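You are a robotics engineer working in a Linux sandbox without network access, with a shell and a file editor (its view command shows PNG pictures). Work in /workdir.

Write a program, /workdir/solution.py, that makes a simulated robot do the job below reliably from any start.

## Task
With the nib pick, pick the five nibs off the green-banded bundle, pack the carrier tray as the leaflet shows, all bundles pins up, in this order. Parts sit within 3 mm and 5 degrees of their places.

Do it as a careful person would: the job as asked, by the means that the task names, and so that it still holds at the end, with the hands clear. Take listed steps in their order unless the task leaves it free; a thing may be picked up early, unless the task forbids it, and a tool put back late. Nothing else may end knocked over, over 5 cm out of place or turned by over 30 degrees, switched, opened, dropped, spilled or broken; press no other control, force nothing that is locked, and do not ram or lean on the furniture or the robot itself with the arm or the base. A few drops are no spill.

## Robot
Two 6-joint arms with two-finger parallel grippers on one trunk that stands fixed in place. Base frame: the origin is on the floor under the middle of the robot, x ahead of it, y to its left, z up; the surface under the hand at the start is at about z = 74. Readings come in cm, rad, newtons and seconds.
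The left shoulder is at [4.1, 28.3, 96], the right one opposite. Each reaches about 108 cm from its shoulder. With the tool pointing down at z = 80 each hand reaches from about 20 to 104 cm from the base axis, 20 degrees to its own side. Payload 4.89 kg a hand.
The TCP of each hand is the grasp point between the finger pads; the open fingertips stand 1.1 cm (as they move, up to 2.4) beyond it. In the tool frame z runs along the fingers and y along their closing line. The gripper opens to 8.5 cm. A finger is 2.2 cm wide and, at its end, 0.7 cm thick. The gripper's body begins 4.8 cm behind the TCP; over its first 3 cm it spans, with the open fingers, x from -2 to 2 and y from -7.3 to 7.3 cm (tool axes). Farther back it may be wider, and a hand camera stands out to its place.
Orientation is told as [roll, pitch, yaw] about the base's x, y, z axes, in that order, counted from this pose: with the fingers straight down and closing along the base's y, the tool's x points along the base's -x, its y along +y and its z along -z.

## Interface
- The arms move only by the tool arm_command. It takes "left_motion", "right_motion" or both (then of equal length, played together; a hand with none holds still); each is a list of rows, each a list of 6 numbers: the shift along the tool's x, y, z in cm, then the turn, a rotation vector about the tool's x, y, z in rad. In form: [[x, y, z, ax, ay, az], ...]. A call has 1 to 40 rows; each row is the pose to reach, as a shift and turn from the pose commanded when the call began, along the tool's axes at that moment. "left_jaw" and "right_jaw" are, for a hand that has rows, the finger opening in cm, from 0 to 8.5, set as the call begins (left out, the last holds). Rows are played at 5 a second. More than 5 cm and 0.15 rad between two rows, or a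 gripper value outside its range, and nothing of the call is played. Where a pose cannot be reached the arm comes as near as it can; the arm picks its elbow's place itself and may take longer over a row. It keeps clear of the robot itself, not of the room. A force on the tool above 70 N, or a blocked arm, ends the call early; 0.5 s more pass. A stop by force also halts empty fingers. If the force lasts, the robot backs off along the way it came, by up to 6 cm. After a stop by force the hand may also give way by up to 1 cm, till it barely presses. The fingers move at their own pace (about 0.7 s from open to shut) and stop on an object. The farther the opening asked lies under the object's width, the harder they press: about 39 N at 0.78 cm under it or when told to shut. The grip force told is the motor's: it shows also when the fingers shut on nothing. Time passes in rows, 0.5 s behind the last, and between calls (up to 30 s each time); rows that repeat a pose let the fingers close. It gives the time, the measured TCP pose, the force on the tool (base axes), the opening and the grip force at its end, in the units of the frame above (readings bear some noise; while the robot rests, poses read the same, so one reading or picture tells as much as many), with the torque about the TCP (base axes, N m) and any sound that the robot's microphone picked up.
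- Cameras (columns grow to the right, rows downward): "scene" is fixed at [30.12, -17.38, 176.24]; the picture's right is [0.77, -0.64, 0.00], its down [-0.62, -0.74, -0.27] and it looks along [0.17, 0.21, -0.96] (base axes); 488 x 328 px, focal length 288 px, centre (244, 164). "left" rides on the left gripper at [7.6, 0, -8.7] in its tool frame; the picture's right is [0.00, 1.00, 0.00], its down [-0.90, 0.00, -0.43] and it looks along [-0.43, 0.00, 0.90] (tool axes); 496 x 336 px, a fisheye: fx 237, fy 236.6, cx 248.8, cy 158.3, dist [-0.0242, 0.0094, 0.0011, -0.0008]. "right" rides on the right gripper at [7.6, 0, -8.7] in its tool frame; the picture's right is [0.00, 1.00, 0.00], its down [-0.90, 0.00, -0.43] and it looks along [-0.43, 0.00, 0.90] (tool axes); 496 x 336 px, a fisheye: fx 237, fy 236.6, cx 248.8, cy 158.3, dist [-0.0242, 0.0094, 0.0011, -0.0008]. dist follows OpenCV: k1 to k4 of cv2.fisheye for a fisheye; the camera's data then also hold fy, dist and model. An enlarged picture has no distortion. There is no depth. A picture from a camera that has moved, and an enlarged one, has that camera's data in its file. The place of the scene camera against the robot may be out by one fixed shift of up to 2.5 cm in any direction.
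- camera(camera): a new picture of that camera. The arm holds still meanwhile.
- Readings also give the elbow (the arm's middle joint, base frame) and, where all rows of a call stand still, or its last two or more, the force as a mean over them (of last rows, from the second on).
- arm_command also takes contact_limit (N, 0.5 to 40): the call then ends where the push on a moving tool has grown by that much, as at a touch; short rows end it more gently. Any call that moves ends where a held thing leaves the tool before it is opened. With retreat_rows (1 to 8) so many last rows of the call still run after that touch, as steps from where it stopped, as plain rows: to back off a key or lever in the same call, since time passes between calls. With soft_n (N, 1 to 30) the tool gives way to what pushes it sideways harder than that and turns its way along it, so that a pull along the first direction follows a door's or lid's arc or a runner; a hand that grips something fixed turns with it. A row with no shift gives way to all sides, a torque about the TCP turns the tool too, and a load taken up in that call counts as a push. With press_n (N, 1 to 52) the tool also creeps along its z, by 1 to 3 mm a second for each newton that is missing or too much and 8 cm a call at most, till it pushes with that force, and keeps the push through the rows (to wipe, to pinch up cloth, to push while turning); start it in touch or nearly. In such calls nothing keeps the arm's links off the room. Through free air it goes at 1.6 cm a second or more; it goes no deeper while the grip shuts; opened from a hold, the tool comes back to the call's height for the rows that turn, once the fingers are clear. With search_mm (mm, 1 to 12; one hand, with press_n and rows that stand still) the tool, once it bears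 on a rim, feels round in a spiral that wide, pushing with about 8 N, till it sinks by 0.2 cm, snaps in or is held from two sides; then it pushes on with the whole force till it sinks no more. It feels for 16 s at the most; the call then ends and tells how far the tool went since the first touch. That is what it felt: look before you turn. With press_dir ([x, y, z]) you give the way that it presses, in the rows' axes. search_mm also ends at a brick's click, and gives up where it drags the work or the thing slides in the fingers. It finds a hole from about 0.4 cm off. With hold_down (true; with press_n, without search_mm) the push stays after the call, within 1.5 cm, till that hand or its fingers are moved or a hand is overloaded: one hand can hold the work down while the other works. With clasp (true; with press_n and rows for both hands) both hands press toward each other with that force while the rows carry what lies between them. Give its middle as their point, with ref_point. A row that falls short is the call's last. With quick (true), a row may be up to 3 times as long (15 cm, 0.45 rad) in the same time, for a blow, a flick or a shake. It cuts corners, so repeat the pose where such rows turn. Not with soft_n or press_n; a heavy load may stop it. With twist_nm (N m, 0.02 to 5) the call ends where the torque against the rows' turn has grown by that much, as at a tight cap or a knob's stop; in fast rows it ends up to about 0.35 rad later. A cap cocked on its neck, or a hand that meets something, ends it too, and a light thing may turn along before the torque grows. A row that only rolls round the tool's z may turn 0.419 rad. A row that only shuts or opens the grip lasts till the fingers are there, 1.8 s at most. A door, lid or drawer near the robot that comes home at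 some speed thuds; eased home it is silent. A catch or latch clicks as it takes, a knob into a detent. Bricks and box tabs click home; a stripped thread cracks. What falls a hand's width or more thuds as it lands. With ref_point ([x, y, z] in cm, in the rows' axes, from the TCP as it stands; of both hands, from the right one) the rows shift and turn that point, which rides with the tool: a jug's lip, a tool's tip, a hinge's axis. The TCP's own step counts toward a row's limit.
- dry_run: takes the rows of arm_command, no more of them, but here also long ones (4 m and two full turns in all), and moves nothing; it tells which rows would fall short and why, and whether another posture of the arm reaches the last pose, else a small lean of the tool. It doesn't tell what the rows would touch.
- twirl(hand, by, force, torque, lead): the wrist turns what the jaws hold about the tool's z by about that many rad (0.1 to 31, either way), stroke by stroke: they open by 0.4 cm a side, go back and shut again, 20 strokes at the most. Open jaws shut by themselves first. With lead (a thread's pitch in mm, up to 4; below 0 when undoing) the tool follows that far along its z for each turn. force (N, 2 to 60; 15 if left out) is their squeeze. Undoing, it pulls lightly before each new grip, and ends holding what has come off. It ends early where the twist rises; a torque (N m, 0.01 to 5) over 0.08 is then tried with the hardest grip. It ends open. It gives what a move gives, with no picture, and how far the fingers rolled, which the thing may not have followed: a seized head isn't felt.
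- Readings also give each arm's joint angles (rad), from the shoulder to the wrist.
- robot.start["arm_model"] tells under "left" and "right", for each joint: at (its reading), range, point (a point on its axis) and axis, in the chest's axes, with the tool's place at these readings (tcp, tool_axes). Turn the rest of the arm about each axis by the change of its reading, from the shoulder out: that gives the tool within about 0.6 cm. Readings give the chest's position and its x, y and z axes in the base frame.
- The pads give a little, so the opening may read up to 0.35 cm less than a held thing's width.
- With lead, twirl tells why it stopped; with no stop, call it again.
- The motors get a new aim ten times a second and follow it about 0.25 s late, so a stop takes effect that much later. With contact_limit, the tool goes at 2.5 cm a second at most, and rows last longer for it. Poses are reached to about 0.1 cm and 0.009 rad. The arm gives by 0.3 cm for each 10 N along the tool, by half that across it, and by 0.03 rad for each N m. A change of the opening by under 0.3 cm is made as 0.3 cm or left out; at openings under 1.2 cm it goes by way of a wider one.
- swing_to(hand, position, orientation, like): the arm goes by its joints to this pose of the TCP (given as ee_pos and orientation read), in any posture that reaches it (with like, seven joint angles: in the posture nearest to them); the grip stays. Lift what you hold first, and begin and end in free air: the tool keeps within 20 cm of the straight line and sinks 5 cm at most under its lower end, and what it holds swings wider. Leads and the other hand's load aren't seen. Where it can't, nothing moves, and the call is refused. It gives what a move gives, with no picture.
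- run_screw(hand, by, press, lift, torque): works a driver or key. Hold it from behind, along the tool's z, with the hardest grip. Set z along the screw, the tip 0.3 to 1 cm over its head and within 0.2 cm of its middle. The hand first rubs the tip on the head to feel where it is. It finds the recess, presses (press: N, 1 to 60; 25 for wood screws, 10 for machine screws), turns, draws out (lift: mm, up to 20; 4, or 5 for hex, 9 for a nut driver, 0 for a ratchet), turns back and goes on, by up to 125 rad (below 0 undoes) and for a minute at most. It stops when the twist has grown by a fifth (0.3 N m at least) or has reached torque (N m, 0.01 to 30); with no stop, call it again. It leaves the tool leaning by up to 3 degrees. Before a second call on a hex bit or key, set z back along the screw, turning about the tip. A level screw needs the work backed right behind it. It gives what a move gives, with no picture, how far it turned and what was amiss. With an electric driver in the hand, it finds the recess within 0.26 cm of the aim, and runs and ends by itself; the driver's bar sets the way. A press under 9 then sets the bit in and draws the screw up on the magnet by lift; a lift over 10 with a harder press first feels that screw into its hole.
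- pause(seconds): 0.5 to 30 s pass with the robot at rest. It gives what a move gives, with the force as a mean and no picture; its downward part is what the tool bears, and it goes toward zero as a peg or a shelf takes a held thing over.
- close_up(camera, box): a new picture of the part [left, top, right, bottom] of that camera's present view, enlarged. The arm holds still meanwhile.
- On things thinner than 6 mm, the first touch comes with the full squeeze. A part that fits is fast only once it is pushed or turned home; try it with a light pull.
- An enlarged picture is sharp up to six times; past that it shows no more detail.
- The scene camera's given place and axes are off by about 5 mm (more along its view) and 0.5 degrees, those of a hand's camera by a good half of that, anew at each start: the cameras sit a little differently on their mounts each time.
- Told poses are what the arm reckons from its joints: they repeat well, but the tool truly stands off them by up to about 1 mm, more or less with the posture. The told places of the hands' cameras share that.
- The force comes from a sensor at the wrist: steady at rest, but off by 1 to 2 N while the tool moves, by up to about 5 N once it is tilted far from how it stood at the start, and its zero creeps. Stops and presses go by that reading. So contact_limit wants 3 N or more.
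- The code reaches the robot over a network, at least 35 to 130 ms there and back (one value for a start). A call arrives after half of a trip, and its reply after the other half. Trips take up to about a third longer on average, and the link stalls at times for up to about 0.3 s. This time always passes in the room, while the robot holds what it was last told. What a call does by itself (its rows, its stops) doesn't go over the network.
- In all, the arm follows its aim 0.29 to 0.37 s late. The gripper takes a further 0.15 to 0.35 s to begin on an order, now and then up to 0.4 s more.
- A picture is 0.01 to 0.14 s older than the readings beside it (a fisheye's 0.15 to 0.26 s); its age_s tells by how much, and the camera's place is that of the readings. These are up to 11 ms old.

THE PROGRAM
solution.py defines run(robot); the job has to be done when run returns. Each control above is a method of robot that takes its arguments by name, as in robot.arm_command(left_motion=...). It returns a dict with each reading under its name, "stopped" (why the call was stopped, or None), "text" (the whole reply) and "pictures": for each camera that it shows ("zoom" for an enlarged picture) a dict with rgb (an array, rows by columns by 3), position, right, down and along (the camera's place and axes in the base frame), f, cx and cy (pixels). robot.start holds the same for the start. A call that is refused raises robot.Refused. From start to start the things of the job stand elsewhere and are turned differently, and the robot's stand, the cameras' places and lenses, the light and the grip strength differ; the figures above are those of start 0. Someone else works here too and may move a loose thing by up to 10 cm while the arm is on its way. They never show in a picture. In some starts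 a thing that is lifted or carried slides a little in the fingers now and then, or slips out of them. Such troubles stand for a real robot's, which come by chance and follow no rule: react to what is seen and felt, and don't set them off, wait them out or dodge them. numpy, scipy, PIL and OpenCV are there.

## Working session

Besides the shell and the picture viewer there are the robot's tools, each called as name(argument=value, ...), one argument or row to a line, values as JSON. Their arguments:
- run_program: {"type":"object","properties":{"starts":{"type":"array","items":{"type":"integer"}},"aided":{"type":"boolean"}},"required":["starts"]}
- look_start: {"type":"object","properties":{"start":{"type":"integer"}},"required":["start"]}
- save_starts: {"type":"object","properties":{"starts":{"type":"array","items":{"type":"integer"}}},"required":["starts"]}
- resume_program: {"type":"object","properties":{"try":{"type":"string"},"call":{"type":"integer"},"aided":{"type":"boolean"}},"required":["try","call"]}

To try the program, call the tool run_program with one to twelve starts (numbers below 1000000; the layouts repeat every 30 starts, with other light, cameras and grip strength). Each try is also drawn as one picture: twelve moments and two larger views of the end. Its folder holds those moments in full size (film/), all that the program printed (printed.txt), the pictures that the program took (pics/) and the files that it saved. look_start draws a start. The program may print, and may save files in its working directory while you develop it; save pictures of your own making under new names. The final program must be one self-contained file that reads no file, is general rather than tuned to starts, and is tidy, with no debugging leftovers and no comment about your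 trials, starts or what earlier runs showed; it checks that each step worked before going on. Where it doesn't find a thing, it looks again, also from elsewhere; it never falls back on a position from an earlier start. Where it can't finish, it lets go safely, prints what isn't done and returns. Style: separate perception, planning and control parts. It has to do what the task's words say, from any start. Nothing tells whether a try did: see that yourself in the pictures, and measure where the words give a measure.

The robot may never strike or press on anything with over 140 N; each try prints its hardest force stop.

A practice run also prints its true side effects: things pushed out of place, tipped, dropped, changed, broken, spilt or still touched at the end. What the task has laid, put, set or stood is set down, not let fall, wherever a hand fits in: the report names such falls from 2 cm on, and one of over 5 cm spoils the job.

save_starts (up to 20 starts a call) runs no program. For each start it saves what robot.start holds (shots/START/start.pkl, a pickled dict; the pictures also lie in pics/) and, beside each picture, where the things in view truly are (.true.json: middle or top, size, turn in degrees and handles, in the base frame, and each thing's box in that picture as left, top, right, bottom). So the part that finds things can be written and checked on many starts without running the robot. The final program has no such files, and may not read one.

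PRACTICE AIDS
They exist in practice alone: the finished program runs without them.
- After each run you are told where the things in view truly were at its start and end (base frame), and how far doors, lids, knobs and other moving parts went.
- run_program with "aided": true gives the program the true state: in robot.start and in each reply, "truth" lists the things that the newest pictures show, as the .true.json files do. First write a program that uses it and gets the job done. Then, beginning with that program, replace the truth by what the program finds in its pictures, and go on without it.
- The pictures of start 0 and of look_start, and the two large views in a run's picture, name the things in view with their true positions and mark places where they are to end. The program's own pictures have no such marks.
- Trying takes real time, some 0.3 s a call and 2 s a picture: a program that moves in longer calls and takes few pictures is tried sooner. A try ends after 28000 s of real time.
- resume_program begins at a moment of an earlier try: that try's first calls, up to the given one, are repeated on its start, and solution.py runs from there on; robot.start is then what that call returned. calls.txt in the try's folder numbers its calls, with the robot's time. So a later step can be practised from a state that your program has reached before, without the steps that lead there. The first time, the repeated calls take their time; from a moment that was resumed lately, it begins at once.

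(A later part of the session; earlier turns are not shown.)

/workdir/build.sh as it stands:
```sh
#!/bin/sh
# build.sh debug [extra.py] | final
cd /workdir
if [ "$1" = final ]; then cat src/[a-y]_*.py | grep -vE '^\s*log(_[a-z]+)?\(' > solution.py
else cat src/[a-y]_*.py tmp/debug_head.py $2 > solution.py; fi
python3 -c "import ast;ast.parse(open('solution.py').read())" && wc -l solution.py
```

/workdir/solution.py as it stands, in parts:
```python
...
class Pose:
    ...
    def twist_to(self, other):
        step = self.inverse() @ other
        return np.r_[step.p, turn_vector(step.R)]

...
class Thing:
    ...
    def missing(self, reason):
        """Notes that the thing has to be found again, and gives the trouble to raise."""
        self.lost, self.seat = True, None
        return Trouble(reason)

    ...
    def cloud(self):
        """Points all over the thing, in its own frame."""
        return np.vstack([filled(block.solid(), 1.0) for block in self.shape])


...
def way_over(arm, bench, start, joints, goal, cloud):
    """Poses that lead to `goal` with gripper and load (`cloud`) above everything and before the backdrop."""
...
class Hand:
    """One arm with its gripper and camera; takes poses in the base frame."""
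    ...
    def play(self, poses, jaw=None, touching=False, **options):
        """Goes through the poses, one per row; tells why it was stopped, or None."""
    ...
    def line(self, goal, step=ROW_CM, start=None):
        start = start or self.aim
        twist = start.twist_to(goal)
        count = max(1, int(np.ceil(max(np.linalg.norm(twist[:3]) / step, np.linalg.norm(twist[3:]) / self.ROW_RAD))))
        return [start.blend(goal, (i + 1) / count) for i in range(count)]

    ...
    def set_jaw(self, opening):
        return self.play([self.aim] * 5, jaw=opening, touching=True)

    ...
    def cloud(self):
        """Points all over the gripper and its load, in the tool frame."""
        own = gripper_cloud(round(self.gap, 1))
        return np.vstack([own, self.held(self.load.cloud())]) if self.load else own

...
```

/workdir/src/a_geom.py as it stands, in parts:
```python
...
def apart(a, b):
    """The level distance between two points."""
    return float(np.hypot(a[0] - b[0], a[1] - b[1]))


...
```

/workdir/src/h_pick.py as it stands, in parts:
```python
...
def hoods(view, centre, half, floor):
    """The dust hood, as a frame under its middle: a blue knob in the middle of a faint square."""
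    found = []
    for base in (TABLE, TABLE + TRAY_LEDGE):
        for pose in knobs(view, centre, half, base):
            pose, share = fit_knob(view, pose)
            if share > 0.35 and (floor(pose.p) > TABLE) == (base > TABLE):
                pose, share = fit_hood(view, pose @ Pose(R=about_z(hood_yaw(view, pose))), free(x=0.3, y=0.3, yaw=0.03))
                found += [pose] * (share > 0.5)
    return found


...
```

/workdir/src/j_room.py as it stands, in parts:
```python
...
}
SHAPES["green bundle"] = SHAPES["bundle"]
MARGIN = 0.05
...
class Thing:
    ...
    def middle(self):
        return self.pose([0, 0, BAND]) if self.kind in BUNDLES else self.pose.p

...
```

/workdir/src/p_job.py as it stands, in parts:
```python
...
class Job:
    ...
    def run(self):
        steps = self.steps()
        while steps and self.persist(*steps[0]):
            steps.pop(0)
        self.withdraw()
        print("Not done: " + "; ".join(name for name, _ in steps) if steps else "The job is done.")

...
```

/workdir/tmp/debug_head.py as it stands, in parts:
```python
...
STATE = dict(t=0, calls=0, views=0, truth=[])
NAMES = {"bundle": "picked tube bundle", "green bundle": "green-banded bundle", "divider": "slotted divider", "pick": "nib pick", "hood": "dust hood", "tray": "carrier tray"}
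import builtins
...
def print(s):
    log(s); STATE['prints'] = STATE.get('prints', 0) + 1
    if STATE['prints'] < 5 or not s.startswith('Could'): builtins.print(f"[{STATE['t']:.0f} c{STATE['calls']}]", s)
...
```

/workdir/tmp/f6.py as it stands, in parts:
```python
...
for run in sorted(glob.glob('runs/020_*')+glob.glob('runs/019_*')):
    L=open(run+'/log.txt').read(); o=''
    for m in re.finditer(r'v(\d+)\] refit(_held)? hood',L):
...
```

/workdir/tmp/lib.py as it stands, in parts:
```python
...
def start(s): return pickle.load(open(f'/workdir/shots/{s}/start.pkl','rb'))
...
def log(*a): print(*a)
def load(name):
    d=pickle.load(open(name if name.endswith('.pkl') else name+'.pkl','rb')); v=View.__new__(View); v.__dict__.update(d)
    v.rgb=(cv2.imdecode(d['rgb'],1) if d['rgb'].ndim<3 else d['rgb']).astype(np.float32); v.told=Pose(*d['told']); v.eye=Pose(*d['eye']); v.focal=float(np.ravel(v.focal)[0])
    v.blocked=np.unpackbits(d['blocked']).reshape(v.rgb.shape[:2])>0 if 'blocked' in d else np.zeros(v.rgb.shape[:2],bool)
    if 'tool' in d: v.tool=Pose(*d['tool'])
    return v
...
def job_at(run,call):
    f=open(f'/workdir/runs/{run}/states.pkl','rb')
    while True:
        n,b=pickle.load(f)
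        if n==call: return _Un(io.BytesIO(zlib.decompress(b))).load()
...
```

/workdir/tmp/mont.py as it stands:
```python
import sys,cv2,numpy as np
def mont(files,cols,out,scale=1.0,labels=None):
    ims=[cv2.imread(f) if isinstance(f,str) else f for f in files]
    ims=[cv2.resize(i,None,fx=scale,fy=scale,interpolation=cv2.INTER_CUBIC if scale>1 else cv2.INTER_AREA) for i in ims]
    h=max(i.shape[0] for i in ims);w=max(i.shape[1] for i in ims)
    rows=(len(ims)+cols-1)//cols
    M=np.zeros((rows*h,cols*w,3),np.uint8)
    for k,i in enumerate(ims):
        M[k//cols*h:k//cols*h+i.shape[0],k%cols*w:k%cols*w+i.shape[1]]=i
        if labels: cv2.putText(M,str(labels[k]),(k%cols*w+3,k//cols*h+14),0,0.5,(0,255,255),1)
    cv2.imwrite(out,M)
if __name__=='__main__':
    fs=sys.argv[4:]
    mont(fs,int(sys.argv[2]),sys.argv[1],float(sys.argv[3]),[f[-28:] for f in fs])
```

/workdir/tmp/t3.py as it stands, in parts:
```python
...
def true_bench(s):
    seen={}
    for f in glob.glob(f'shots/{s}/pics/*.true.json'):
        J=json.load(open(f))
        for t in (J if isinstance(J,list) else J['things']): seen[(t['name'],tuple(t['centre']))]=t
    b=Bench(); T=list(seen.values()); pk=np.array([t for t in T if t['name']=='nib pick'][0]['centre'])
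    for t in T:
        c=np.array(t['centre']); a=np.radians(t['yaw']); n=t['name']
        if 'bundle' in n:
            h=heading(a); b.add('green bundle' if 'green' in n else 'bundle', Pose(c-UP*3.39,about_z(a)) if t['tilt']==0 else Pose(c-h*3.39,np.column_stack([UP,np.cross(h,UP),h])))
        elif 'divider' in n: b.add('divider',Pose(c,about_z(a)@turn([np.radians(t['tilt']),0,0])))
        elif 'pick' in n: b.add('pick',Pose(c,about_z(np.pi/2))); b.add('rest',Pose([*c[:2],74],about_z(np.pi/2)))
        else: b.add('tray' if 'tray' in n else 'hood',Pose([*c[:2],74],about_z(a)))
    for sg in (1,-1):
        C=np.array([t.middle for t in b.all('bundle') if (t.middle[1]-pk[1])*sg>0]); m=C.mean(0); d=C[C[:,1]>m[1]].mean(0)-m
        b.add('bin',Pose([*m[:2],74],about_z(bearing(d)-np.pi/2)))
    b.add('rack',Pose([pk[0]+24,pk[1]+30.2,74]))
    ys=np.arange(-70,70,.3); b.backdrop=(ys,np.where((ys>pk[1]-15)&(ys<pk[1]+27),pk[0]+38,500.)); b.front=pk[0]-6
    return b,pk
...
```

```bash
cd /workdir && cat > tmp/slips.py <<'E'
from lib import *
import lib,re
NM={"bundle": "picked tube bundle", "green bundle": "green-banded bundle", "divider": "slotted divider", "pick": "nib pick", "hood": "dust hood", "tray": "carrier tray"}
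for d in sorted(glob.glob('runs/'+sys.argv[1]+'_start*')):
    try: L=open(d+'/log.txt').read()
    except Exception: continue
    for m in re.finditer(r'\[(\d+) c(\d+) v(\d+)\] Could not yet [^:]*: the (.*?) slipped out of the (\w+) hand',L):
        t,c,n,kind,h=m.groups(); c=int(c)
        try:
            job=job_at(d[5:],c); th=[x for x in job.bench.things if x.lost and x.kind==kind][0]
            v=load(f'{d}/v{int(n)+1:03d}')
            T=min([x for x in v.truth if x['name']==NM[kind]],key=lambda x:apart(x['centre'],th.middle))
            at=re.search(r'at (.*)',L[m.end():]).group(1); at=[a.split(':')[0] for a in at.split(' > ')]
            print(d[5:],c,kind,'from',th.middle.round(1),'->',T['centre'],'tilt',T['tilt'],'moved',round(apart(T['centre'],th.middle),1),'front',round(job.bench.front),'/'.join(at[-7:-3]),'done' if 'job is done' in L else 'FAILED')
        except Exception as e: print(d,c,kind,repr(e))
E
python3 tmp/slips.py '0[12][901]'
```

```text
019_start2 190 divider from [85.  16.3 84.6] -> [85.5, 18.5, 75.9] tilt 1 moved 2.3 front 62 seat/hover/travel/fly done
019_start26 291 divider from [79.8  8.3 84.7] -> [79.6, 13.4, 75.9] tilt 179 moved 5.2 front 61 seat/hover/travel/fly FAILED
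019_start26 299 divider from [79.5 13.5 78.5] -> [79.6, 13.4, 75.9] tilt 180 moved 0.1 front 61 pack_dividers/fetch/take/move FAILED
019_start26 406 bundle from [77.5 18.1 86. ] -> [75.7, 25.8, 76.3] tilt 90 moved 7.9 front 61 seat/hover/travel/fly FAILED
020_start10 298 green bundle from [68.7 15.1 85.8] -> [63.2, 13.2, 75.9] tilt 90 moved 5.8 front 58 persist/pick_nibs/travel/fly done
020_start17 233 divider from [93.8 18.9 78.8] -> [93.7, 18.9, 76.3] tilt 180 moved 0.1 front 63 pack_dividers/fetch/take/move FAILED
020_start28 491 bundle from [ 68.4 -19.9  85.9] -> [59.3, -27.3, 76.2] tilt 90 moved 11.8 front 52 seat/hover/travel/fly done
021_start41 67 green bundle from [53.1  4.6 84.7] -> [55.2, 5.0, 76.0] tilt 90 moved 2.1 front 47 persist/pick_nibs/travel/fly done
021_start41 339 bundle from [61.9 14.1 85.9] -> [57.0, 18.7, 77.7] tilt 0 moved 6.7 front 47 seat/hover/travel/fly done
021_start41 377 bundle from [63.  10.7 86.1] -> [60.1, 5.2, 76.0] tilt 90 moved 6.3 front 47 seat/hover/travel/fly done
021_start46 196 divider from [82.  30.3 78.8] -> [81.9, 30.1, 76.3] tilt 0 moved 0.2 front 55 pack_dividers/fetch/take/move done
021_start46 222 divider from [84.6 27.1 84.6] -> [85.3, 29.2, 76.3] tilt 0 moved 2.2 front 55 seat/hover/travel/fly done
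021_start51 393 bundle from [71.7 -2.  79.9] -> [72.2, -2.0, 77.8] tilt 0 moved 0.5 front 42 centre/fetch/take/move FAILED
021_start51 420 bundle from [ 50.  -34.8  85.4] -> [48.5, -32.3, 76.3] tilt 90 moved 2.9 front 42 put_down/set_down/travel/fly FAILED
runs/021_start52 365 green bundle ValueError('min() iterable argument is empty')
021_start52 451 bundle from [67.9 14.5 85.5] -> [75.8, 7.1, 77.8] tilt 0 moved 10.8 front 54 put_down/set_down/travel/fly done
021_start52 616 hood from [ 86.1 -16.1  83.3] -> [88.0, -19.7, 77.2] tilt 0 moved 4.1 front 54 seat/hover/travel/fly done
021_start53 65 green bundle from [49.1  5.  86.2] -> [47.4, 1.8, 76.0] tilt 90 moved 3.6 front 41 persist/pick_nibs/travel/fly done
021_start57 329 bundle from [67.3 25.7 80.5] -> [65.9, 25.9, 77.7] tilt 0 moved 1.5 front 57 seat/hover/travel/fly done
021_start79 235 divider from [84.8  7.3 84.4] -> [86.8, 11.8, 74.1] tilt 90 moved 4.9 front 63 seat/hover/travel/fly done
```

```bash
cd /workdir && cat > tmp/drop.py <<'E'

import random
DROP = dict(rng=None, count={}, p=0.33)
_fly = Hand.fly
def dropping_fly(self, goal, jaw=None):
    if DROP['rng'] is None: DROP['rng'] = random.Random(int(abs(self.robot.start['left_ee_pos'][0] * 1000 + self.robot.start['right_ee_pos'][1] * 77777)))
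    rng, thing = DROP['rng'], self.load
    fresh = thing and self.aim.p[2] < 88 and self.held is not DROP.get('held')
    if fresh: DROP['held'] = self.held
    if not fresh or DROP['count'].get(id(thing), 0) >= 1 or rng.random() > DROP['p'] * (1.5 if thing.kind != 'bundle' else 0.8):
        return _fly(self, goal, jaw)
    DROP['count'][id(thing)] = DROP['count'].get(id(thing), 0) + 1
    poses = [self.aim]
    for g in way_over(self.arm, self.bench, self.aim, self.joints, goal, self.cloud()):
        if np.abs(poses[-1].twist_to(g)).max() > 1e-6: poses += self.line(g, 3.0, poses[-1])
    poses = poses[1:] + poses[-1:] * 4
    k = rng.randint(1, min(10, len(poses) - 4))
    self.play(poses[:k], touching=True)
    self.load = None
    self.play(poses[k:k + 4], jaw=self.width + 0.7, touching=True)
    self.set_jaw(0.0)
    thing.pose = self.pose @ self.held
    raise thing.missing(f"the {thing.kind} slipped out of the {self.name} hand")
Hand.fly = dropping_fly
E
./build.sh debug tmp/drop.py && cp solution.py tmp/solution_022.py
```

```text
2559 solution.py
```

run_program(
  starts=[51,52,30,31,34,35,39,42,43,48,57,58],
  aided=true,
)

```text
start 51: the program ran to its end; ended at 707 s after 223 calls; force stops 0; side effects: none; picture: runs/022_start51/film.png
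truly, at the start (base frame, cm): nib pick middle [48.0, -6.2, 75.7], turned -90.0 degrees; green-banded bundle middle [53.9, 2.7, 76.0], turned 169.0 degrees; carrier tray middle [75.3, 4.3, 76.2], turned 18.0 degrees; slotted divider middle [66.9, 24.0, 76.3], turned -90.0 degrees; slotted divider middle [70.3, 24.0, 76.3], turned -90.0 degrees; slotted divider middle [73.7, 24.0, 76.3], turned -90.0 degrees; slotted divider middle [77.1, 24.0, 76.3], turned -90.0 degrees; picked tube bundle middle [48.6, 34.5, 76.3], turned -83.0 degrees; picked tube bundle middle [56.3, 34.8, 77.7], turned -48.0 degrees; picked tube bundle middle [48.9, 24.1, 76.3], turned 84.0 degrees; picked tube bundle middle [56.7, 24.4, 76.3], turned -90.0 degrees; picked tube bundle middle [48.6, -25.0, 77.7], turned 79.0 degrees; picked tube bundle middle [56.3, -23.8, 76.3], turned 102.0 degrees; picked tube bundle middle [50.2, -35.2, 76.3], turned -78.0 degrees; picked tube bundle middle [57.9, -34.0, 77.7], turned -161.0 degrees; dust hood middle [76.9, -16.5, 77.2], turned 90.0 degrees
truly, at the end (base frame, cm): nib pick middle [51.2, -8.1, 74.5], turned -96.0 degrees; green-banded bundle middle [53.1, 10.8, 77.4], turned -28.0 degrees; carrier tray middle [75.3, 4.3, 76.2], turned 18.0 degrees; slotted divider middle [66.9, 24.0, 76.3], turned -90.0 degrees; slotted divider middle [70.3, 24.0, 76.3], turned -90.0 degrees; slotted divider middle [73.7, 24.0, 76.3], turned -90.0 degrees; slotted divider middle [77.1, 24.0, 76.3], turned -90.0 degrees; picked tube bundle middle [48.6, 34.5, 76.3], turned -83.0 degrees; picked tube bundle middle [56.3, 34.8, 77.7], turned -48.0 degrees; picked tube bundle middle [48.9, 24.1, 76.3], turned 84.0 degrees; picked tube bundle middle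 [56.7, 24.4, 76.3], turned -90.0 degrees; picked tube bundle middle [48.6, -25.0, 77.7], turned 79.0 degrees; picked tube bundle middle [56.3, -23.8, 76.3], turned 102.0 degrees; picked tube bundle middle [50.2, -35.2, 76.3], turned -78.0 degrees; picked tube bundle middle [57.9, -34.0, 77.7], turned -161.0 degrees; dust hood middle [76.9, -16.5, 77.2], turned 90.0 degrees
[136 c62] Could not yet pick the nibs off the green bundle: the green bundle is not where it was.
[169 c75] Could not yet pick the nibs off the green bundle: the green bundle slipped out of the left hand.
[229 c97] Could not yet pick the nibs off the green bundle: the pick slipped out of the right hand.
[288 c113] Could not yet pick the nibs off the green bundle: the right hand has no way to grasp the pick.
[707 c223] Not done: pick the nibs off the green bundle; put the pick back; fit the dividers; put the green bundle in the middle; pack the eight other bundles; fit the hood
[707 c223] real 1184 cpu 140

start 52: the program ran to its end; ended at 687 s after 355 calls; force stops 0; side effects: none; picture: runs/022_start52/film.png
truly, at the start (base frame, cm): nib pick middle [58.0, -1.2, 75.7], turned -90.0 degrees; green-banded bundle middle [56.2, 9.3, 76.0], turned -178.0 degrees; carrier tray middle [76.8, 2.3, 76.2], turned 10.0 degrees; slotted divider middle [76.9, 29.0, 76.3], turned -90.0 degrees; slotted divider middle [80.3, 29.0, 76.3], turned -90.0 degrees; slotted divider middle [83.7, 29.0, 76.3], turned -90.0 degrees; slotted divider middle [87.1, 29.0, 76.3], turned -90.0 degrees; picked tube bundle middle [59.9, 38.5, 76.3], turned -83.0 degrees; picked tube bundle middle [67.6, 39.0, 77.7], turned -47.0 degrees; picked tube bundle middle [60.4, 28.2, 76.3], turned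 85.0 degrees; picked tube bundle middle [68.2, 28.5, 76.3], turned -90.0 degrees; picked tube bundle middle [63.4, -22.2, 77.7], turned 70.0 degrees; picked tube bundle middle [71.3, -22.0, 76.3], turned 93.0 degrees; picked tube bundle middle [63.5, -32.5, 76.3], turned -87.0 degrees; picked tube bundle middle [71.4, -32.4, 77.7], turned -170.0 degrees; dust hood middle [89.1, -21.7, 77.2], turned 177.0 degrees
truly, at the end (base frame, cm): nib pick middle [57.9, -1.3, 75.7], turned -90.0 degrees; green-banded bundle middle [64.7, 15.6, 77.4], turned 39.0 degrees; carrier tray middle [76.8, 2.3, 76.2], turned 10.0 degrees; slotted divider middle [77.2, -0.2, 76.3], turned -170.0 degrees; slotted divider middle [79.4, 20.5, 75.5], turned -105.0 degrees; slotted divider middle [83.8, 29.0, 76.3], turned -90.0 degrees; slotted divider middle [87.1, 29.0, 76.3], turned -90.0 degrees; picked tube bundle middle [59.9, 38.5, 76.3], turned -83.0 degrees; picked tube bundle middle [67.6, 39.0, 77.7], turned -47.0 degrees; picked tube bundle middle [60.4, 28.2, 76.3], turned 85.0 degrees; picked tube bundle middle [68.2, 28.5, 76.3], turned -90.0 degrees; picked tube bundle middle [63.4, -22.2, 77.7], turned 70.0 degrees; picked tube bundle middle [71.3, -22.0, 76.3], turned 93.0 degrees; picked tube bundle middle [63.5, -32.5, 76.3], turned -87.0 degrees; picked tube bundle middle [71.4, -32.4, 77.7], turned -170.0 degrees; dust hood middle [89.1, -21.7, 77.2], turned 177.0 degrees
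[170 c76] Could not yet pick the nibs off the green bundle: the pick slipped out of the right hand.
[231 c94] Could not yet pick the nibs off the green bundle: the green bundle slipped out of the left hand.
[676 c352] Could not yet fit the dividers: the divider slipped out of the left hand.
[678 c354] Could not yet fit the dividers: no divider stands the right way up.
[687 c355] Not done: fit the dividers; put the green bundle in the middle; pack the eight other bundles; fit the hood
[687 c355] real 1241 cpu 75

start 30: the program ran to its end; ended at 537 s after 196 calls; force stops 0; side effects: none; picture: runs/022_start30/film.png
truly, at the start (base frame, cm): nib pick middle [48.0, -6.2, 75.7], turned -90.0 degrees; green-banded bundle middle [46.0, 9.0, 76.0], turned 159.0 degrees; carrier tray middle [70.9, -1.4, 76.2], turned 40.0 degrees; slotted divider middle [66.9, 24.0, 76.3], turned -90.0 degrees; slotted divider middle [70.3, 24.0, 76.3], turned -90.0 degrees; slotted divider middle [73.7, 24.0, 76.3], turned -90.0 degrees; slotted divider middle [77.1, 24.0, 76.3], turned -90.0 degrees; picked tube bundle middle [49.3, 32.6, 76.3], turned -79.0 degrees; picked tube bundle middle [57.0, 33.5, 77.7], turned -44.0 degrees; picked tube bundle middle [50.5, 22.2, 76.3], turned 88.0 degrees; picked tube bundle middle [58.2, 23.1, 76.3], turned -86.0 degrees; picked tube bundle middle [47.8, -28.4, 77.7], turned 74.0 degrees; picked tube bundle middle [55.6, -27.8, 76.3], turned 97.0 degrees; picked tube bundle middle [48.5, -38.7, 76.3], turned -83.0 degrees; picked tube bundle middle [56.3, -38.2, 77.7], turned -166.0 degrees; dust hood middle [75.1, -26.3, 77.2], turned -83.0 degrees
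truly, at the end (base frame, cm): nib pick middle [50.4, -5.6, 75.1], turned -121.0 degrees; green-banded bundle middle [45.1, 1.9, 77.4], turned -42.0 degrees; carrier tray middle [70.9, -1.4, 76.2], turned 40.0 degrees; slotted divider middle [66.9, 24.0, 76.3], turned -90.0 degrees; slotted divider middle [70.3, 24.0, 76.3], turned -90.0 degrees; slotted divider middle [73.7, 24.0, 76.3], turned -90.0 degrees; slotted divider middle [77.1, 24.0, 76.3], turned -90.0 degrees; picked tube bundle middle [49.3, 32.6, 76.3], turned -139.0 degrees; picked tube bundle middle [57.0, 33.5, 77.7], turned -44.0 degrees; picked tube bundle middle [50.5, 22.2, 76.3], turned 165.0 degrees; picked tube bundle middle [58.2, 23.1, 76.3], turned -104.0 degrees; picked tube bundle middle [47.8, -28.4, 77.7], turned 74.0 degrees; picked tube bundle middle [55.6, -27.8, 76.3], turned 97.0 degrees; picked tube bundle middle [48.5, -38.7, 76.3], turned -83.0 degrees; picked tube bundle middle [56.3, -38.2, 77.7], turned -166.0 degrees; dust hood middle [75.1, -26.3, 77.2], turned -83.0 degrees
[152 c70] Could not yet pick the nibs off the green bundle: the green bundle slipped out of the left hand.
[224 c101] Could not yet pick the nibs off the green bundle: the pick slipped out of the right hand.
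[282 c117] Could not yet pick the nibs off the green bundle: the right hand has no way to grasp the pick.
[346 c134] Could not yet pick the nibs off the green bundle: the right hand has no way to grasp the pick.
[536 c196] Not done: pick the nibs off the green bundle; put the pick back; fit the dividers; put the green bundle in the middle; pack the eight other bundles; fit the hood
[536 c196] real 923 cpu 94

start 31: the program ran to its end; ended at 362 s after 194 calls; force stops 0; side effects: none; picture: runs/022_start31/film.png
truly, at the start (base frame, cm): nib pick middle [58.0, -6.2, 75.7], turned -90.0 degrees; green-banded bundle middle [56.7, 8.4, 76.0], turned 176.0 degrees; carrier tray middle [78.8, 2.1, 76.2], turned -99.0 degrees; slotted divider middle [76.9, 24.0, 76.3], turned -90.0 degrees; slotted divider middle [80.3, 24.0, 76.3], turned -90.0 degrees; slotted divider middle [83.7, 24.0, 76.3], turned -90.0 degrees; slotted divider middle [87.1, 24.0, 76.3], turned -90.0 degrees; picked tube bundle middle [58.7, 33.5, 76.3], turned -85.0 degrees; picked tube bundle middle [66.4, 33.7, 77.7], turned -49.0 degrees; picked tube bundle middle [58.8, 23.1, 76.3], turned 83.0 degrees; picked tube bundle middle [66.6, 23.2, 76.3], turned -91.0 degrees; picked tube bundle middle [58.0, -23.9, 77.7], turned 68.0 degrees; picked tube bundle middle [65.8, -24.1, 76.3], turned 91.0 degrees; picked tube bundle middle [57.7, -34.2, 76.3], turned -89.0 degrees; picked tube bundle middle [65.5, -34.5, 77.7], turned -172.0 degrees; dust hood middle [85.6, -31.8, 77.2], turned -44.0 degrees
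truly, at the end (base frame, cm): nib pick middle [61.2, -7.3, 74.5], turned -90.0 degrees; green-banded bundle middle [53.2, 12.8, 76.0], turned 153.0 degrees; carrier tray middle [78.8, 2.1, 76.2], turned -99.0 degrees; slotted divider middle [76.9, 24.0, 76.3], turned -90.0 degrees; slotted divider middle [80.3, 24.0, 76.3], turned -90.0 degrees; slotted divider middle [83.7, 24.0, 76.3], turned -90.0 degrees; slotted divider middle [87.1, 24.0, 76.3], turned -90.0 degrees; picked tube bundle middle [58.7, 33.5, 76.3], turned -85.0 degrees; picked tube bundle middle [66.4, 33.7, 77.7], turned -49.0 degrees; picked tube bundle middle [58.8, 23.1, 76.3], turned 83.0 degrees; picked tube bundle middle [66.6, 23.2, 76.3], turned -92.0 degrees; picked tube bundle middle [58.0, -23.9, 77.7], turned 68.0 degrees; picked tube bundle middle [65.8, -24.1, 76.3], turned 91.0 degrees; picked tube bundle middle [57.7, -34.2, 76.3], turned -89.0 degrees; picked tube bundle middle [65.5, -34.5, 77.7], turned -172.0 degrees; dust hood middle [85.6, -31.8, 77.2], turned -44.0 degrees
[309 c166] Could not yet pick the nibs off the green bundle: the pick slipped out of the right hand.
[332 c175] Could not yet put the pick back: the right hand has no way to grasp the pick.
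[335 c177] Could not yet put the pick back: the right hand has no way to grasp the pick.
[337 c179] Could not yet put the pick back: the right hand has no way to grasp the pick.
[362 c194] Not done: put the pick back; fit the dividers; put the green bundle in the middle; pack the eight other bundles; fit the hood
[362 c194] real 652 cpu 42

start 34: the program ran to its end; ended at 407 s after 211 calls; force stops 0; side effects: none; picture: runs/022_start34/film.png
truly, at the start (base frame, cm): nib pick middle [48.0, 3.8, 75.7], turned -90.0 degrees; green-banded bundle middle [52.0, 13.9, 76.0], turned -179.0 degrees; carrier tray middle [69.0, 8.8, 76.2], turned 63.0 degrees; slotted divider middle [66.9, 34.0, 76.3], turned -90.0 degrees; slotted divider middle [70.3, 34.0, 76.3], turned -90.0 degrees; slotted divider middle [73.7, 34.0, 76.3], turned -90.0 degrees; slotted divider middle [77.1, 34.0, 76.3], turned -90.0 degrees; picked tube bundle middle [47.8, 44.7, 76.3], turned -81.0 degrees; picked tube bundle middle [55.5, 45.3, 77.7], turned -46.0 degrees; picked tube bundle middle [48.6, 34.3, 76.3], turned 86.0 degrees; picked tube bundle middle [56.3, 34.9, 76.3], turned -88.0 degrees; picked tube bundle middle [49.4, -14.4, 77.7], turned 70.0 degrees; picked tube bundle middle [57.2, -14.3, 76.3], turned 93.0 degrees; picked tube bundle middle [49.4, -24.7, 76.3], turned -87.0 degrees; picked tube bundle middle [57.3, -24.7, 77.7], turned -170.0 degrees; dust hood middle [76.5, -24.2, 77.2], turned -113.0 degrees
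truly, at the end (base frame, cm): nib pick middle [47.9, 3.8, 75.7], turned -90.0 degrees; green-banded bundle middle [53.5, 0.8, 77.4], turned 0.0 degrees; carrier tray middle [69.0, 8.8, 76.2], turned 63.0 degrees; slotted divider middle [71.2, 7.6, 76.3], turned 63.0 degrees; slotted divider middle [67.8, 31.3, 75.9], turned -112.0 degrees; slotted divider middle [73.7, 34.0, 76.3], turned -90.0 degrees; slotted divider middle [77.1, 34.0, 76.3], turned -90.0 degrees; picked tube bundle middle [47.8, 44.7, 76.3], turned -81.0 degrees; picked tube bundle middle [55.5, 45.3, 77.7], turned -46.0 degrees; picked tube bundle middle [48.6, 34.3, 76.3], turned 86.0 degrees; picked tube bundle middle [56.3, 34.9, 76.3], turned -88.0 degrees; picked tube bundle middle [49.4, -14.4, 77.7], turned 70.0 degrees; picked tube bundle middle [57.2, -14.3, 76.3], turned 93.0 degrees; picked tube bundle middle [49.4, -24.7, 76.3], turned -87.0 degrees; picked tube bundle middle [57.3, -24.7, 77.7], turned -170.0 degrees; dust hood middle [76.5, -24.2, 77.2], turned -113.0 degrees
[305 c169] Could not yet pick the nibs off the green bundle: the pick slipped out of the right hand.
[397 c208] Could not yet fit the dividers: the divider slipped out of the left hand.
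[398 c210] Could not yet fit the dividers: no divider stands the right way up.
[398 c210] Could not yet fit the dividers: no divider stands the right way up.
[407 c211] Not done: fit the dividers; put the green bundle in the middle; pack the eight other bundles; fit the hood
[407 c211] real 753 cpu 43

start 35: the program ran to its end; ended at 1478 s after 687 calls; force stops 0; side effects: none; picture: runs/022_start35/film.png
truly, at the start (base frame, cm): nib pick middle [63.0, 3.8, 75.7], turned -90.0 degrees; green-banded bundle middle [70.0, 11.6, 76.0], turned 153.0 degrees; carrier tray middle [86.4, 11.9, 76.2], turned -22.0 degrees; slotted divider middle [81.9, 34.0, 76.3], turned -90.0 degrees; slotted divider middle [85.3, 34.0, 76.3], turned -90.0 degrees; slotted divider middle [88.7, 34.0, 76.3], turned -90.0 degrees; slotted divider middle [92.1, 34.0, 76.3], turned -90.0 degrees; picked tube bundle middle [65.6, 43.2, 76.3], turned -87.0 degrees; picked tube bundle middle [73.4, 43.1, 77.7], turned -51.0 degrees; picked tube bundle middle [65.4, 32.8, 76.3], turned 81.0 degrees; picked tube bundle middle [73.2, 32.7, 76.3], turned -94.0 degrees; picked tube bundle middle [63.1, -13.9, 77.7], turned 66.0 degrees; picked tube bundle middle [70.9, -14.4, 76.3], turned 89.0 degrees; picked tube bundle middle [62.4, -24.2, 76.3], turned -91.0 degrees; picked tube bundle middle [70.2, -24.8, 77.7], turned -174.0 degrees; dust hood middle [90.8, -14.8, 77.2], turned -92.0 degrees
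truly, at the end (base frame, cm): nib pick middle [63.0, 3.9, 75.7], turned -90.0 degrees; green-banded bundle middle [78.4, 6.0, 77.8], turned -58.0 degrees; carrier tray middle [78.4, 5.9, 76.2], turned -36.0 degrees; slotted divider middle [80.5, 4.4, 76.3], turned -126.0 degrees; slotted divider middle [76.4, 7.4, 76.3], turned 54.0 degrees; slotted divider middle [79.9, 7.9, 76.3], turned 144.0 degrees; slotted divider middle [77.0, 3.9, 76.3], turned 144.0 degrees; picked tube bundle middle [74.3, 8.9, 77.8], turned 16.0 degrees; picked tube bundle middle [77.4, 12.9, 77.8], turned -128.0 degrees; picked tube bundle middle [81.3, 9.9, 77.8], turned 15.0 degrees; picked tube bundle middle [85.5, 7.0, 77.8], turned -130.0 degrees; picked tube bundle middle [79.5, -1.1, 77.8], turned 81.0 degrees; picked tube bundle middle [71.4, 4.9, 77.8], turned -57.0 degrees; picked tube bundle middle [75.3, 1.9, 77.8], turned 16.0 degrees; picked tube bundle middle [82.5, 3.0, 77.8], turned -55.0 degrees; dust hood middle [78.4, 5.8, 80.5], turned -36.0 degrees
[146 c70] Could not yet pick the nibs off the green bundle: the green bundle is not where it was.
[174 c82] Could not yet pick the nibs off the green bundle: the green bundle slipped out of the left hand.
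[346 c188] Could not yet pick the nibs off the green bundle: the pick slipped out of the right hand.
[487 c249] Could not yet fit the dividers: the divider slipped out of the left hand.
[1478 c687] The job is done.
[1478 c687] real 2358 cpu 130

start 39: the program ran to its end; ended at 491 s after 234 calls; force stops 0; side effects: none; picture: runs/022_start39/film.png
truly, at the start (base frame, cm): nib pick middle [58.0, -11.2, 75.7], turned -90.0 degrees; green-banded bundle middle [56.2, 3.8, 76.0], turned 141.0 degrees; carrier tray middle [77.7, -5.4, 76.2], turned 15.0 degrees; slotted divider middle [76.9, 19.0, 76.3], turned -90.0 degrees; slotted divider middle [80.3, 19.0, 76.3], turned -90.0 degrees; slotted divider middle [83.7, 19.0, 76.3], turned -90.0 degrees; slotted divider middle [87.1, 19.0, 76.3], turned -90.0 degrees; picked tube bundle middle [60.7, 33.4, 76.3], turned -92.0 degrees; picked tube bundle middle [68.5, 32.6, 77.7], turned -57.0 degrees; picked tube bundle middle [59.5, 23.1, 76.3], turned 75.0 degrees; picked tube bundle middle [67.2, 22.2, 76.3], turned -99.0 degrees; picked tube bundle middle [59.5, -31.6, 77.7], turned 69.0 degrees; picked tube bundle middle [67.3, -31.7, 76.3], turned 92.0 degrees; picked tube bundle middle [59.3, -41.9, 76.3], turned -88.0 degrees; picked tube bundle middle [67.1, -42.1, 77.7], turned -171.0 degrees; dust hood middle [86.8, -27.8, 77.2], turned -92.0 degrees
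truly, at the end (base frame, cm): nib pick middle [57.9, -11.1, 75.7], turned -90.0 degrees; green-banded bundle middle [63.4, 9.1, 77.4], turned -144.0 degrees; carrier tray middle [77.7, -5.4, 76.2], turned 15.0 degrees; slotted divider middle [72.1, 18.8, 76.5], turned -88.0 degrees; slotted divider middle [78.4, -7.8, 76.3], turned -165.0 degrees; slotted divider middle [83.7, 19.0, 76.3], turned -90.0 degrees; slotted divider middle [87.1, 19.0, 76.3], turned -90.0 degrees; picked tube bundle middle [60.7, 33.4, 76.3], turned 162.0 degrees; picked tube bundle middle [68.5, 32.6, 77.7], turned -57.0 degrees; picked tube bundle middle [59.5, 23.1, 76.3], turned 146.0 degrees; picked tube bundle middle [67.2, 22.2, 76.3], turned 162.0 degrees; picked tube bundle middle [59.5, -31.6, 77.7], turned 69.0 degrees; picked tube bundle middle [67.3, -31.7, 76.3], turned 92.0 degrees; picked tube bundle middle [59.3, -41.9, 76.3], turned -88.0 degrees; picked tube bundle middle [67.1, -42.1, 77.7], turned -171.0 degrees; dust hood middle [86.8, -27.8, 77.2], turned -92.0 degrees
[152 c69] Could not yet pick the nibs off the green bundle: the green bundle slipped out of the left hand.
[365 c190] Could not yet fit the dividers: the divider slipped out of the left hand.
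[486 c233] Could not yet fit the dividers: no divider stands the right way up.
[486 c233] Could not yet fit the dividers: no divider stands the right way up.
[491 c234] Not done: fit the dividers; put the green bundle in the middle; pack the eight other bundles; fit the hood
[491 c234] real 844 cpu 78

start 42: the program ran to its end; ended at 408 s after 214 calls; force stops 0; side effects: none; picture: runs/022_start42/film.png
truly, at the start (base frame, cm): nib pick middle [58.0, -1.2, 75.7], turned -90.0 degrees; green-banded bundle middle [60.8, 10.0, 76.0], turned 159.0 degrees; carrier tray middle [77.3, 5.9, 76.2], turned -93.0 degrees; slotted divider middle [76.9, 29.0, 76.3], turned -90.0 degrees; slotted divider middle [80.3, 29.0, 76.3], turned -90.0 degrees; slotted divider middle [83.8, 29.5, 76.3], turned -90.0 degrees; slotted divider middle [87.1, 29.0, 76.3], turned -90.0 degrees; picked tube bundle middle [59.8, 39.0, 76.3], turned -81.0 degrees; picked tube bundle middle [67.5, 39.6, 77.7], turned -46.0 degrees; picked tube bundle middle [60.6, 28.6, 76.3], turned 86.0 degrees; picked tube bundle middle [68.4, 29.2, 76.3], turned -88.0 degrees; picked tube bundle middle [58.3, -20.8, 77.7], turned 70.0 degrees; picked tube bundle middle [66.1, -20.8, 76.3], turned 93.0 degrees; picked tube bundle middle [58.2, -31.2, 76.3], turned -87.0 degrees; picked tube bundle middle [66.1, -31.2, 77.7], turned -170.0 degrees; dust hood middle [83.4, -16.1, 77.2], turned -88.0 degrees
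truly, at the end (base frame, cm): nib pick middle [65.3, -1.4, 74.5], turned -77.0 degrees; green-banded bundle middle [63.8, -6.2, 77.8], turned -4.0 degrees; carrier tray middle [77.3, 5.9, 76.2], turned -93.0 degrees; slotted divider middle [76.9, 29.0, 76.3], turned -90.0 degrees; slotted divider middle [80.3, 29.0, 76.3], turned -90.0 degrees; slotted divider middle [83.8, 29.5, 76.3], turned -90.0 degrees; slotted divider middle [87.1, 29.0, 76.3], turned -90.0 degrees; picked tube bundle middle [59.8, 39.0, 76.3], turned -81.0 degrees; picked tube bundle middle [67.5, 39.6, 77.7], turned -46.0 degrees; picked tube bundle middle [60.6, 28.6, 76.3], turned 86.0 degrees; picked tube bundle middle [68.4, 29.2, 76.3], turned -88.0 degrees; picked tube bundle middle [58.3, -20.8, 77.7], turned 70.0 degrees; picked tube bundle middle [66.1, -20.8, 76.3], turned 93.0 degrees; picked tube bundle middle [58.2, -31.2, 76.3], turned -87.0 degrees; picked tube bundle middle [66.1, -31.2, 77.7], turned -170.0 degrees; dust hood middle [83.4, -16.1, 77.2], turned -88.0 degrees
[131 c61] Could not yet pick the nibs off the green bundle: the green bundle is not where it was.
[351 c187] Could not yet pick the nibs off the green bundle: the pick slipped out of the right hand.
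[375 c195] Could not yet put the pick back: the right hand has no way to grasp the pick.
[379 c197] Could not yet put the pick back: the right hand has no way to grasp the pick.
[408 c214] Not done: put the pick back; fit the dividers; put the green bundle in the middle; pack the eight other bundles; fit the hood
[408 c214] real 720 cpu 42

start 43: the program ran to its end; ended at 621 s after 270 calls; force stops 0; side effects: none; picture: runs/022_start43/film.png
truly, at the start (base frame, cm): nib pick middle [68.0, -1.2, 75.7], turned -90.0 degrees; green-banded bundle middle [66.4, 10.1, 76.0], turned 152.0 degrees; carrier tray middle [88.5, 3.0, 76.2], turned 92.0 degrees; slotted divider middle [85.5, 29.5, 75.9], turned -89.0 degrees; slotted divider middle [90.3, 29.0, 76.3], turned -90.0 degrees; slotted divider middle [93.7, 29.0, 76.3], turned -90.0 degrees; slotted divider middle [97.1, 29.0, 76.3], turned -90.0 degrees; picked tube bundle middle [67.9, 40.2, 76.3], turned -84.0 degrees; picked tube bundle middle [75.6, 40.5, 77.7], turned -49.0 degrees; picked tube bundle middle [68.1, 29.8, 76.3], turned 83.0 degrees; picked tube bundle middle [75.9, 30.0, 76.3], turned -91.0 degrees; picked tube bundle middle [70.2, -17.7, 77.7], turned 64.0 degrees; picked tube bundle middle [78.0, -18.4, 76.3], turned 87.0 degrees; picked tube bundle middle [69.2, -28.0, 76.3], turned -93.0 degrees; picked tube bundle middle [77.0, -28.7, 77.7], turned -176.0 degrees; dust hood middle [95.5, -18.4, 77.2], turned 99.0 degrees
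truly, at the end (base frame, cm): nib pick middle [68.0, -1.2, 75.7], turned -90.0 degrees; green-banded bundle middle [72.4, 16.8, 77.4], turned -30.0 degrees; carrier tray middle [79.5, 1.5, 76.2], turned 92.0 degrees; slotted divider middle [85.1, 19.0, 75.3], turned -119.0 degrees; slotted divider middle [90.4, 29.0, 76.3], turned -90.0 degrees; slotted divider middle [93.7, 29.0, 76.3], turned -90.0 degrees; slotted divider middle [97.1, 29.0, 76.3], turned -90.0 degrees; picked tube bundle middle [67.9, 40.2, 76.3], turned -84.0 degrees; picked tube bundle middle [75.6, 40.5, 77.7], turned -49.0 degrees; picked tube bundle middle [68.1, 29.8, 76.3], turned 83.0 degrees; picked tube bundle middle [75.9, 30.0, 76.3], turned -91.0 degrees; picked tube bundle middle [70.2, -17.7, 77.7], turned 64.0 degrees; picked tube bundle middle [78.0, -18.4, 76.3], turned 87.0 degrees; picked tube bundle middle [69.2, -28.0, 76.3], turned -93.0 degrees; picked tube bundle middle [77.0, -28.7, 77.7], turned -176.0 degrees; dust hood middle [95.5, -18.4, 77.2], turned 99.0 degrees
[358 c195] Could not yet fit the dividers: the divider slipped out of the left hand.
[388 c205] Could not yet fit the dividers: the divider is not where it was.
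[417 c213] Could not yet fit the dividers: the divider is not where it was.
[442 c221] Could not yet fit the dividers: the divider is not where it was.
[621 c270] Not done: fit the dividers; put the green bundle in the middle; pack the eight other bundles; fit the hood
[621 c270] real 1069 cpu 199

start 48: the program ran to its end; ended at 913 s after 450 calls; force stops 0; side effects: none; picture: runs/022_start48/film.png
truly, at the start (base frame, cm): nib pick middle [58.0, -6.2, 75.7], turned -90.0 degrees; green-banded bundle middle [63.8, 7.1, 76.0], turned -170.0 degrees; carrier tray middle [81.1, -4.9, 76.2], turned -71.0 degrees; slotted divider middle [90.7, 19.5, 75.9], turned -94.0 degrees; slotted divider middle [80.3, 24.0, 76.3], turned -90.0 degrees; slotted divider middle [83.7, 24.0, 76.3], turned -90.0 degrees; slotted divider middle [87.1, 24.0, 76.3], turned -90.0 degrees; picked tube bundle middle [57.8, 30.6, 76.3], turned -78.0 degrees; picked tube bundle middle [65.5, 31.7, 77.7], turned -43.0 degrees; picked tube bundle middle [59.1, 20.3, 76.3], turned 89.0 degrees; picked tube bundle middle [66.9, 21.3, 76.3], turned -85.0 degrees; picked tube bundle middle [59.2, -28.7, 77.7], turned 69.0 degrees; picked tube bundle middle [67.0, -28.8, 76.3], turned 92.0 degrees; picked tube bundle middle [59.1, -39.0, 76.3], turned -88.0 degrees; picked tube bundle middle [66.9, -39.1, 77.7], turned -171.0 degrees; dust hood middle [84.1, -29.8, 77.2], turned 81.0 degrees
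truly, at the end (base frame, cm): nib pick middle [58.0, -6.1, 75.7], turned -90.0 degrees; green-banded bundle middle [67.2, 8.2, 77.4], turned 39.0 degrees; carrier tray middle [77.8, -3.6, 76.2], turned -70.0 degrees; slotted divider middle [78.8, -5.9, 76.3], turned -160.0 degrees; slotted divider middle [73.7, 19.2, 75.5], turned -84.0 degrees; slotted divider middle [83.7, 24.0, 76.3], turned -90.0 degrees; slotted divider middle [87.1, 24.0, 76.3], turned -90.0 degrees; picked tube bundle middle [57.8, 30.6, 76.3], turned -158.0 degrees; picked tube bundle middle [65.5, 31.7, 77.7], turned -43.0 degrees; picked tube bundle middle [59.1, 20.3, 76.3], turned 139.0 degrees; picked tube bundle middle [66.9, 21.3, 76.3], turned -159.0 degrees; picked tube bundle middle [59.2, -28.7, 77.7], turned 69.0 degrees; picked tube bundle middle [67.0, -28.8, 76.3], turned 92.0 degrees; picked tube bundle middle [59.1, -39.0, 76.3], turned -88.0 degrees; picked tube bundle middle [66.9, -39.1, 77.7], turned -171.0 degrees; dust hood middle [84.1, -29.8, 77.2], turned 81.0 degrees
[154 c71] Could not yet pick the nibs off the green bundle: the green bundle slipped out of the left hand.
[203 c90] Could not yet pick the nibs off the green bundle: the pick slipped out of the right hand.
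[686 c366] Could not yet fit the dividers: the divider slipped out of the left hand.
[719 c377] Could not yet fit the dividers: the divider slipped out of the left hand.
[913 c450] Not done: fit the dividers; put the green bundle in the middle; pack the eight other bundles; fit the hood
[913 c450] real 1548 cpu 88

start 57: the program ran to its end; ended at 1013 s after 493 calls; force stops 2, the hardest at 178 N; side effects: none; picture: runs/022_start57/film.png
truly, at the start (base frame, cm): nib pick middle [63.0, -11.2, 75.7], turned -90.0 degrees; green-banded bundle middle [62.1, -0.8, 76.0], turned -172.0 degrees; carrier tray middle [78.6, -4.2, 76.2], turned -90.0 degrees; slotted divider middle [81.9, 19.0, 76.3], turned -90.0 degrees; slotted divider middle [85.3, 19.0, 76.3], turned -90.0 degrees; slotted divider middle [88.7, 19.0, 76.3], turned -90.0 degrees; slotted divider middle [92.1, 19.0, 76.3], turned -90.0 degrees; picked tube bundle middle [65.9, 25.4, 76.3], turned -88.0 degrees; picked tube bundle middle [73.6, 25.1, 77.7], turned -53.0 degrees; picked tube bundle middle [65.4, 15.1, 76.3], turned 79.0 degrees; picked tube bundle middle [73.2, 14.7, 76.3], turned -95.0 degrees; picked tube bundle middle [64.6, -27.6, 77.7], turned 65.0 degrees; picked tube bundle middle [72.4, -28.2, 76.3], turned 88.0 degrees; picked tube bundle middle [63.7, -37.9, 76.3], turned -92.0 degrees; picked tube bundle middle [71.6, -38.6, 77.7], turned -175.0 degrees; dust hood middle [89.8, -24.4, 77.2], turned 98.0 degrees
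truly, at the end (base frame, cm): nib pick middle [60.1, -14.4, 74.7], turned 42.0 degrees; green-banded bundle middle [62.2, 2.9, 77.4], turned 157.0 degrees; carrier tray middle [78.6, -4.2, 76.2], turned -90.0 degrees; slotted divider middle [81.9, 19.0, 76.3], turned -90.0 degrees; slotted divider middle [85.3, 19.0, 76.3], turned -90.0 degrees; slotted divider middle [88.7, 19.0, 76.3], turned -90.0 degrees; slotted divider middle [92.1, 19.0, 76.3], turned -90.0 degrees; picked tube bundle middle [65.9, 25.4, 76.3], turned -88.0 degrees; picked tube bundle middle [73.6, 25.1, 77.7], turned -53.0 degrees; picked tube bundle middle [65.4, 15.1, 76.3], turned 79.0 degrees; picked tube bundle middle [73.2, 14.7, 76.3], turned -95.0 degrees; picked tube bundle middle [68.4, -28.3, 77.7], turned 8.0 degrees; picked tube bundle middle [72.5, -28.3, 76.3], turned 166.0 degrees; picked tube bundle middle [63.7, -37.9, 76.3], turned 179.0 degrees; picked tube bundle middle [71.6, -38.6, 77.7], turned -175.0 degrees; dust hood middle [89.8, -24.4, 77.2], turned 98.0 degrees
[135 c67] Could not yet pick the nibs off the green bundle: the green bundle slipped out of the left hand.
[596 c379] Could not yet pick the nibs off the green bundle: a nib does not come off.
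[602 c380] Could not yet pick the nibs off the green bundle: the right hand was stopped on its way: stopped in row 25 (right hand): the force on the tool passed its limit at 178 N (the readings are from after the stop); the commanded pose is now the measured one.
[607 c383] Could not yet pick the nibs off the green bundle: the pick slipped out of the right hand.
[1013 c493] Not done: pick the nibs off the green bundle; put the pick back; fit the dividers; put the green bundle in the middle; pack the eight other bundles; fit the hood
[1013 c493] real 1825 cpu 145

start 58: the program ran to its end; ended at 526 s after 250 calls; force stops 0; side effects: none; picture: runs/022_start58/film.png
truly, at the start (base frame, cm): nib pick middle [58.0, -1.2, 75.7], turned -90.0 degrees; green-banded bundle middle [65.3, 4.6, 76.0], turned 168.0 degrees; carrier tray middle [82.6, 4.7, 76.2], turned -101.0 degrees; slotted divider middle [76.9, 29.0, 76.3], turned -90.0 degrees; slotted divider middle [91.7, 25.1, 75.9], turned -91.0 degrees; slotted divider middle [83.7, 29.0, 76.3], turned -90.0 degrees; slotted divider middle [87.1, 29.0, 76.3], turned -90.0 degrees; picked tube bundle middle [60.1, 37.3, 76.3], turned -85.0 degrees; picked tube bundle middle [67.9, 37.4, 77.7], turned -50.0 degrees; picked tube bundle middle [60.2, 26.9, 76.3], turned 82.0 degrees; picked tube bundle middle [68.0, 26.9, 76.3], turned -92.0 degrees; picked tube bundle middle [59.2, -23.5, 77.7], turned 69.0 degrees; picked tube bundle middle [67.0, -23.6, 76.3], turned 92.0 degrees; picked tube bundle middle [58.9, -33.8, 76.3], turned -88.0 degrees; picked tube bundle middle [66.8, -34.0, 77.7], turned -171.0 degrees; dust hood middle [83.7, -21.6, 77.2], turned -89.0 degrees
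truly, at the end (base frame, cm): nib pick middle [58.0, -1.1, 75.7], turned -90.0 degrees; green-banded bundle middle [63.3, 14.1, 77.4], turned 144.0 degrees; carrier tray middle [78.6, 1.8, 76.2], turned -100.0 degrees; slotted divider middle [80.9, 19.2, 75.3], turned -95.0 degrees; slotted divider middle [81.1, 1.4, 76.3], turned -100.0 degrees; slotted divider middle [83.7, 29.0, 76.3], turned -90.0 degrees; slotted divider middle [87.1, 29.0, 76.3], turned -90.0 degrees; picked tube bundle middle [60.1, 37.3, 76.3], turned 73.0 degrees; picked tube bundle middle [67.9, 37.4, 77.7], turned -50.0 degrees; picked tube bundle middle [60.2, 26.9, 76.3], turned 79.0 degrees; picked tube bundle middle [68.0, 26.9, 76.3], turned 72.0 degrees; picked tube bundle middle [59.2, -23.5, 77.7], turned 69.0 degrees; picked tube bundle middle [67.0, -23.6, 76.3], turned 92.0 degrees; picked tube bundle middle [58.9, -33.8, 76.3], turned -88.0 degrees; picked tube bundle middle [66.8, -34.0, 77.7], turned -171.0 degrees; dust hood middle [83.7, -21.6, 77.2], turned -89.0 degrees
[175 c77] Could not yet pick the nibs off the green bundle: the pick slipped out of the right hand.
[448 c219] Could not yet fit the dividers: the divider slipped out of the left hand.
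[479 c230] Could not yet fit the dividers: the divider slipped out of the left hand.
[521 c249] Could not yet fit the dividers: no divider stands the right way up.
[526 c250] Not done: fit the dividers; put the green bundle in the middle; pack the eight other bundles; fit the hood
[526 c250] real 881 cpu 55
```

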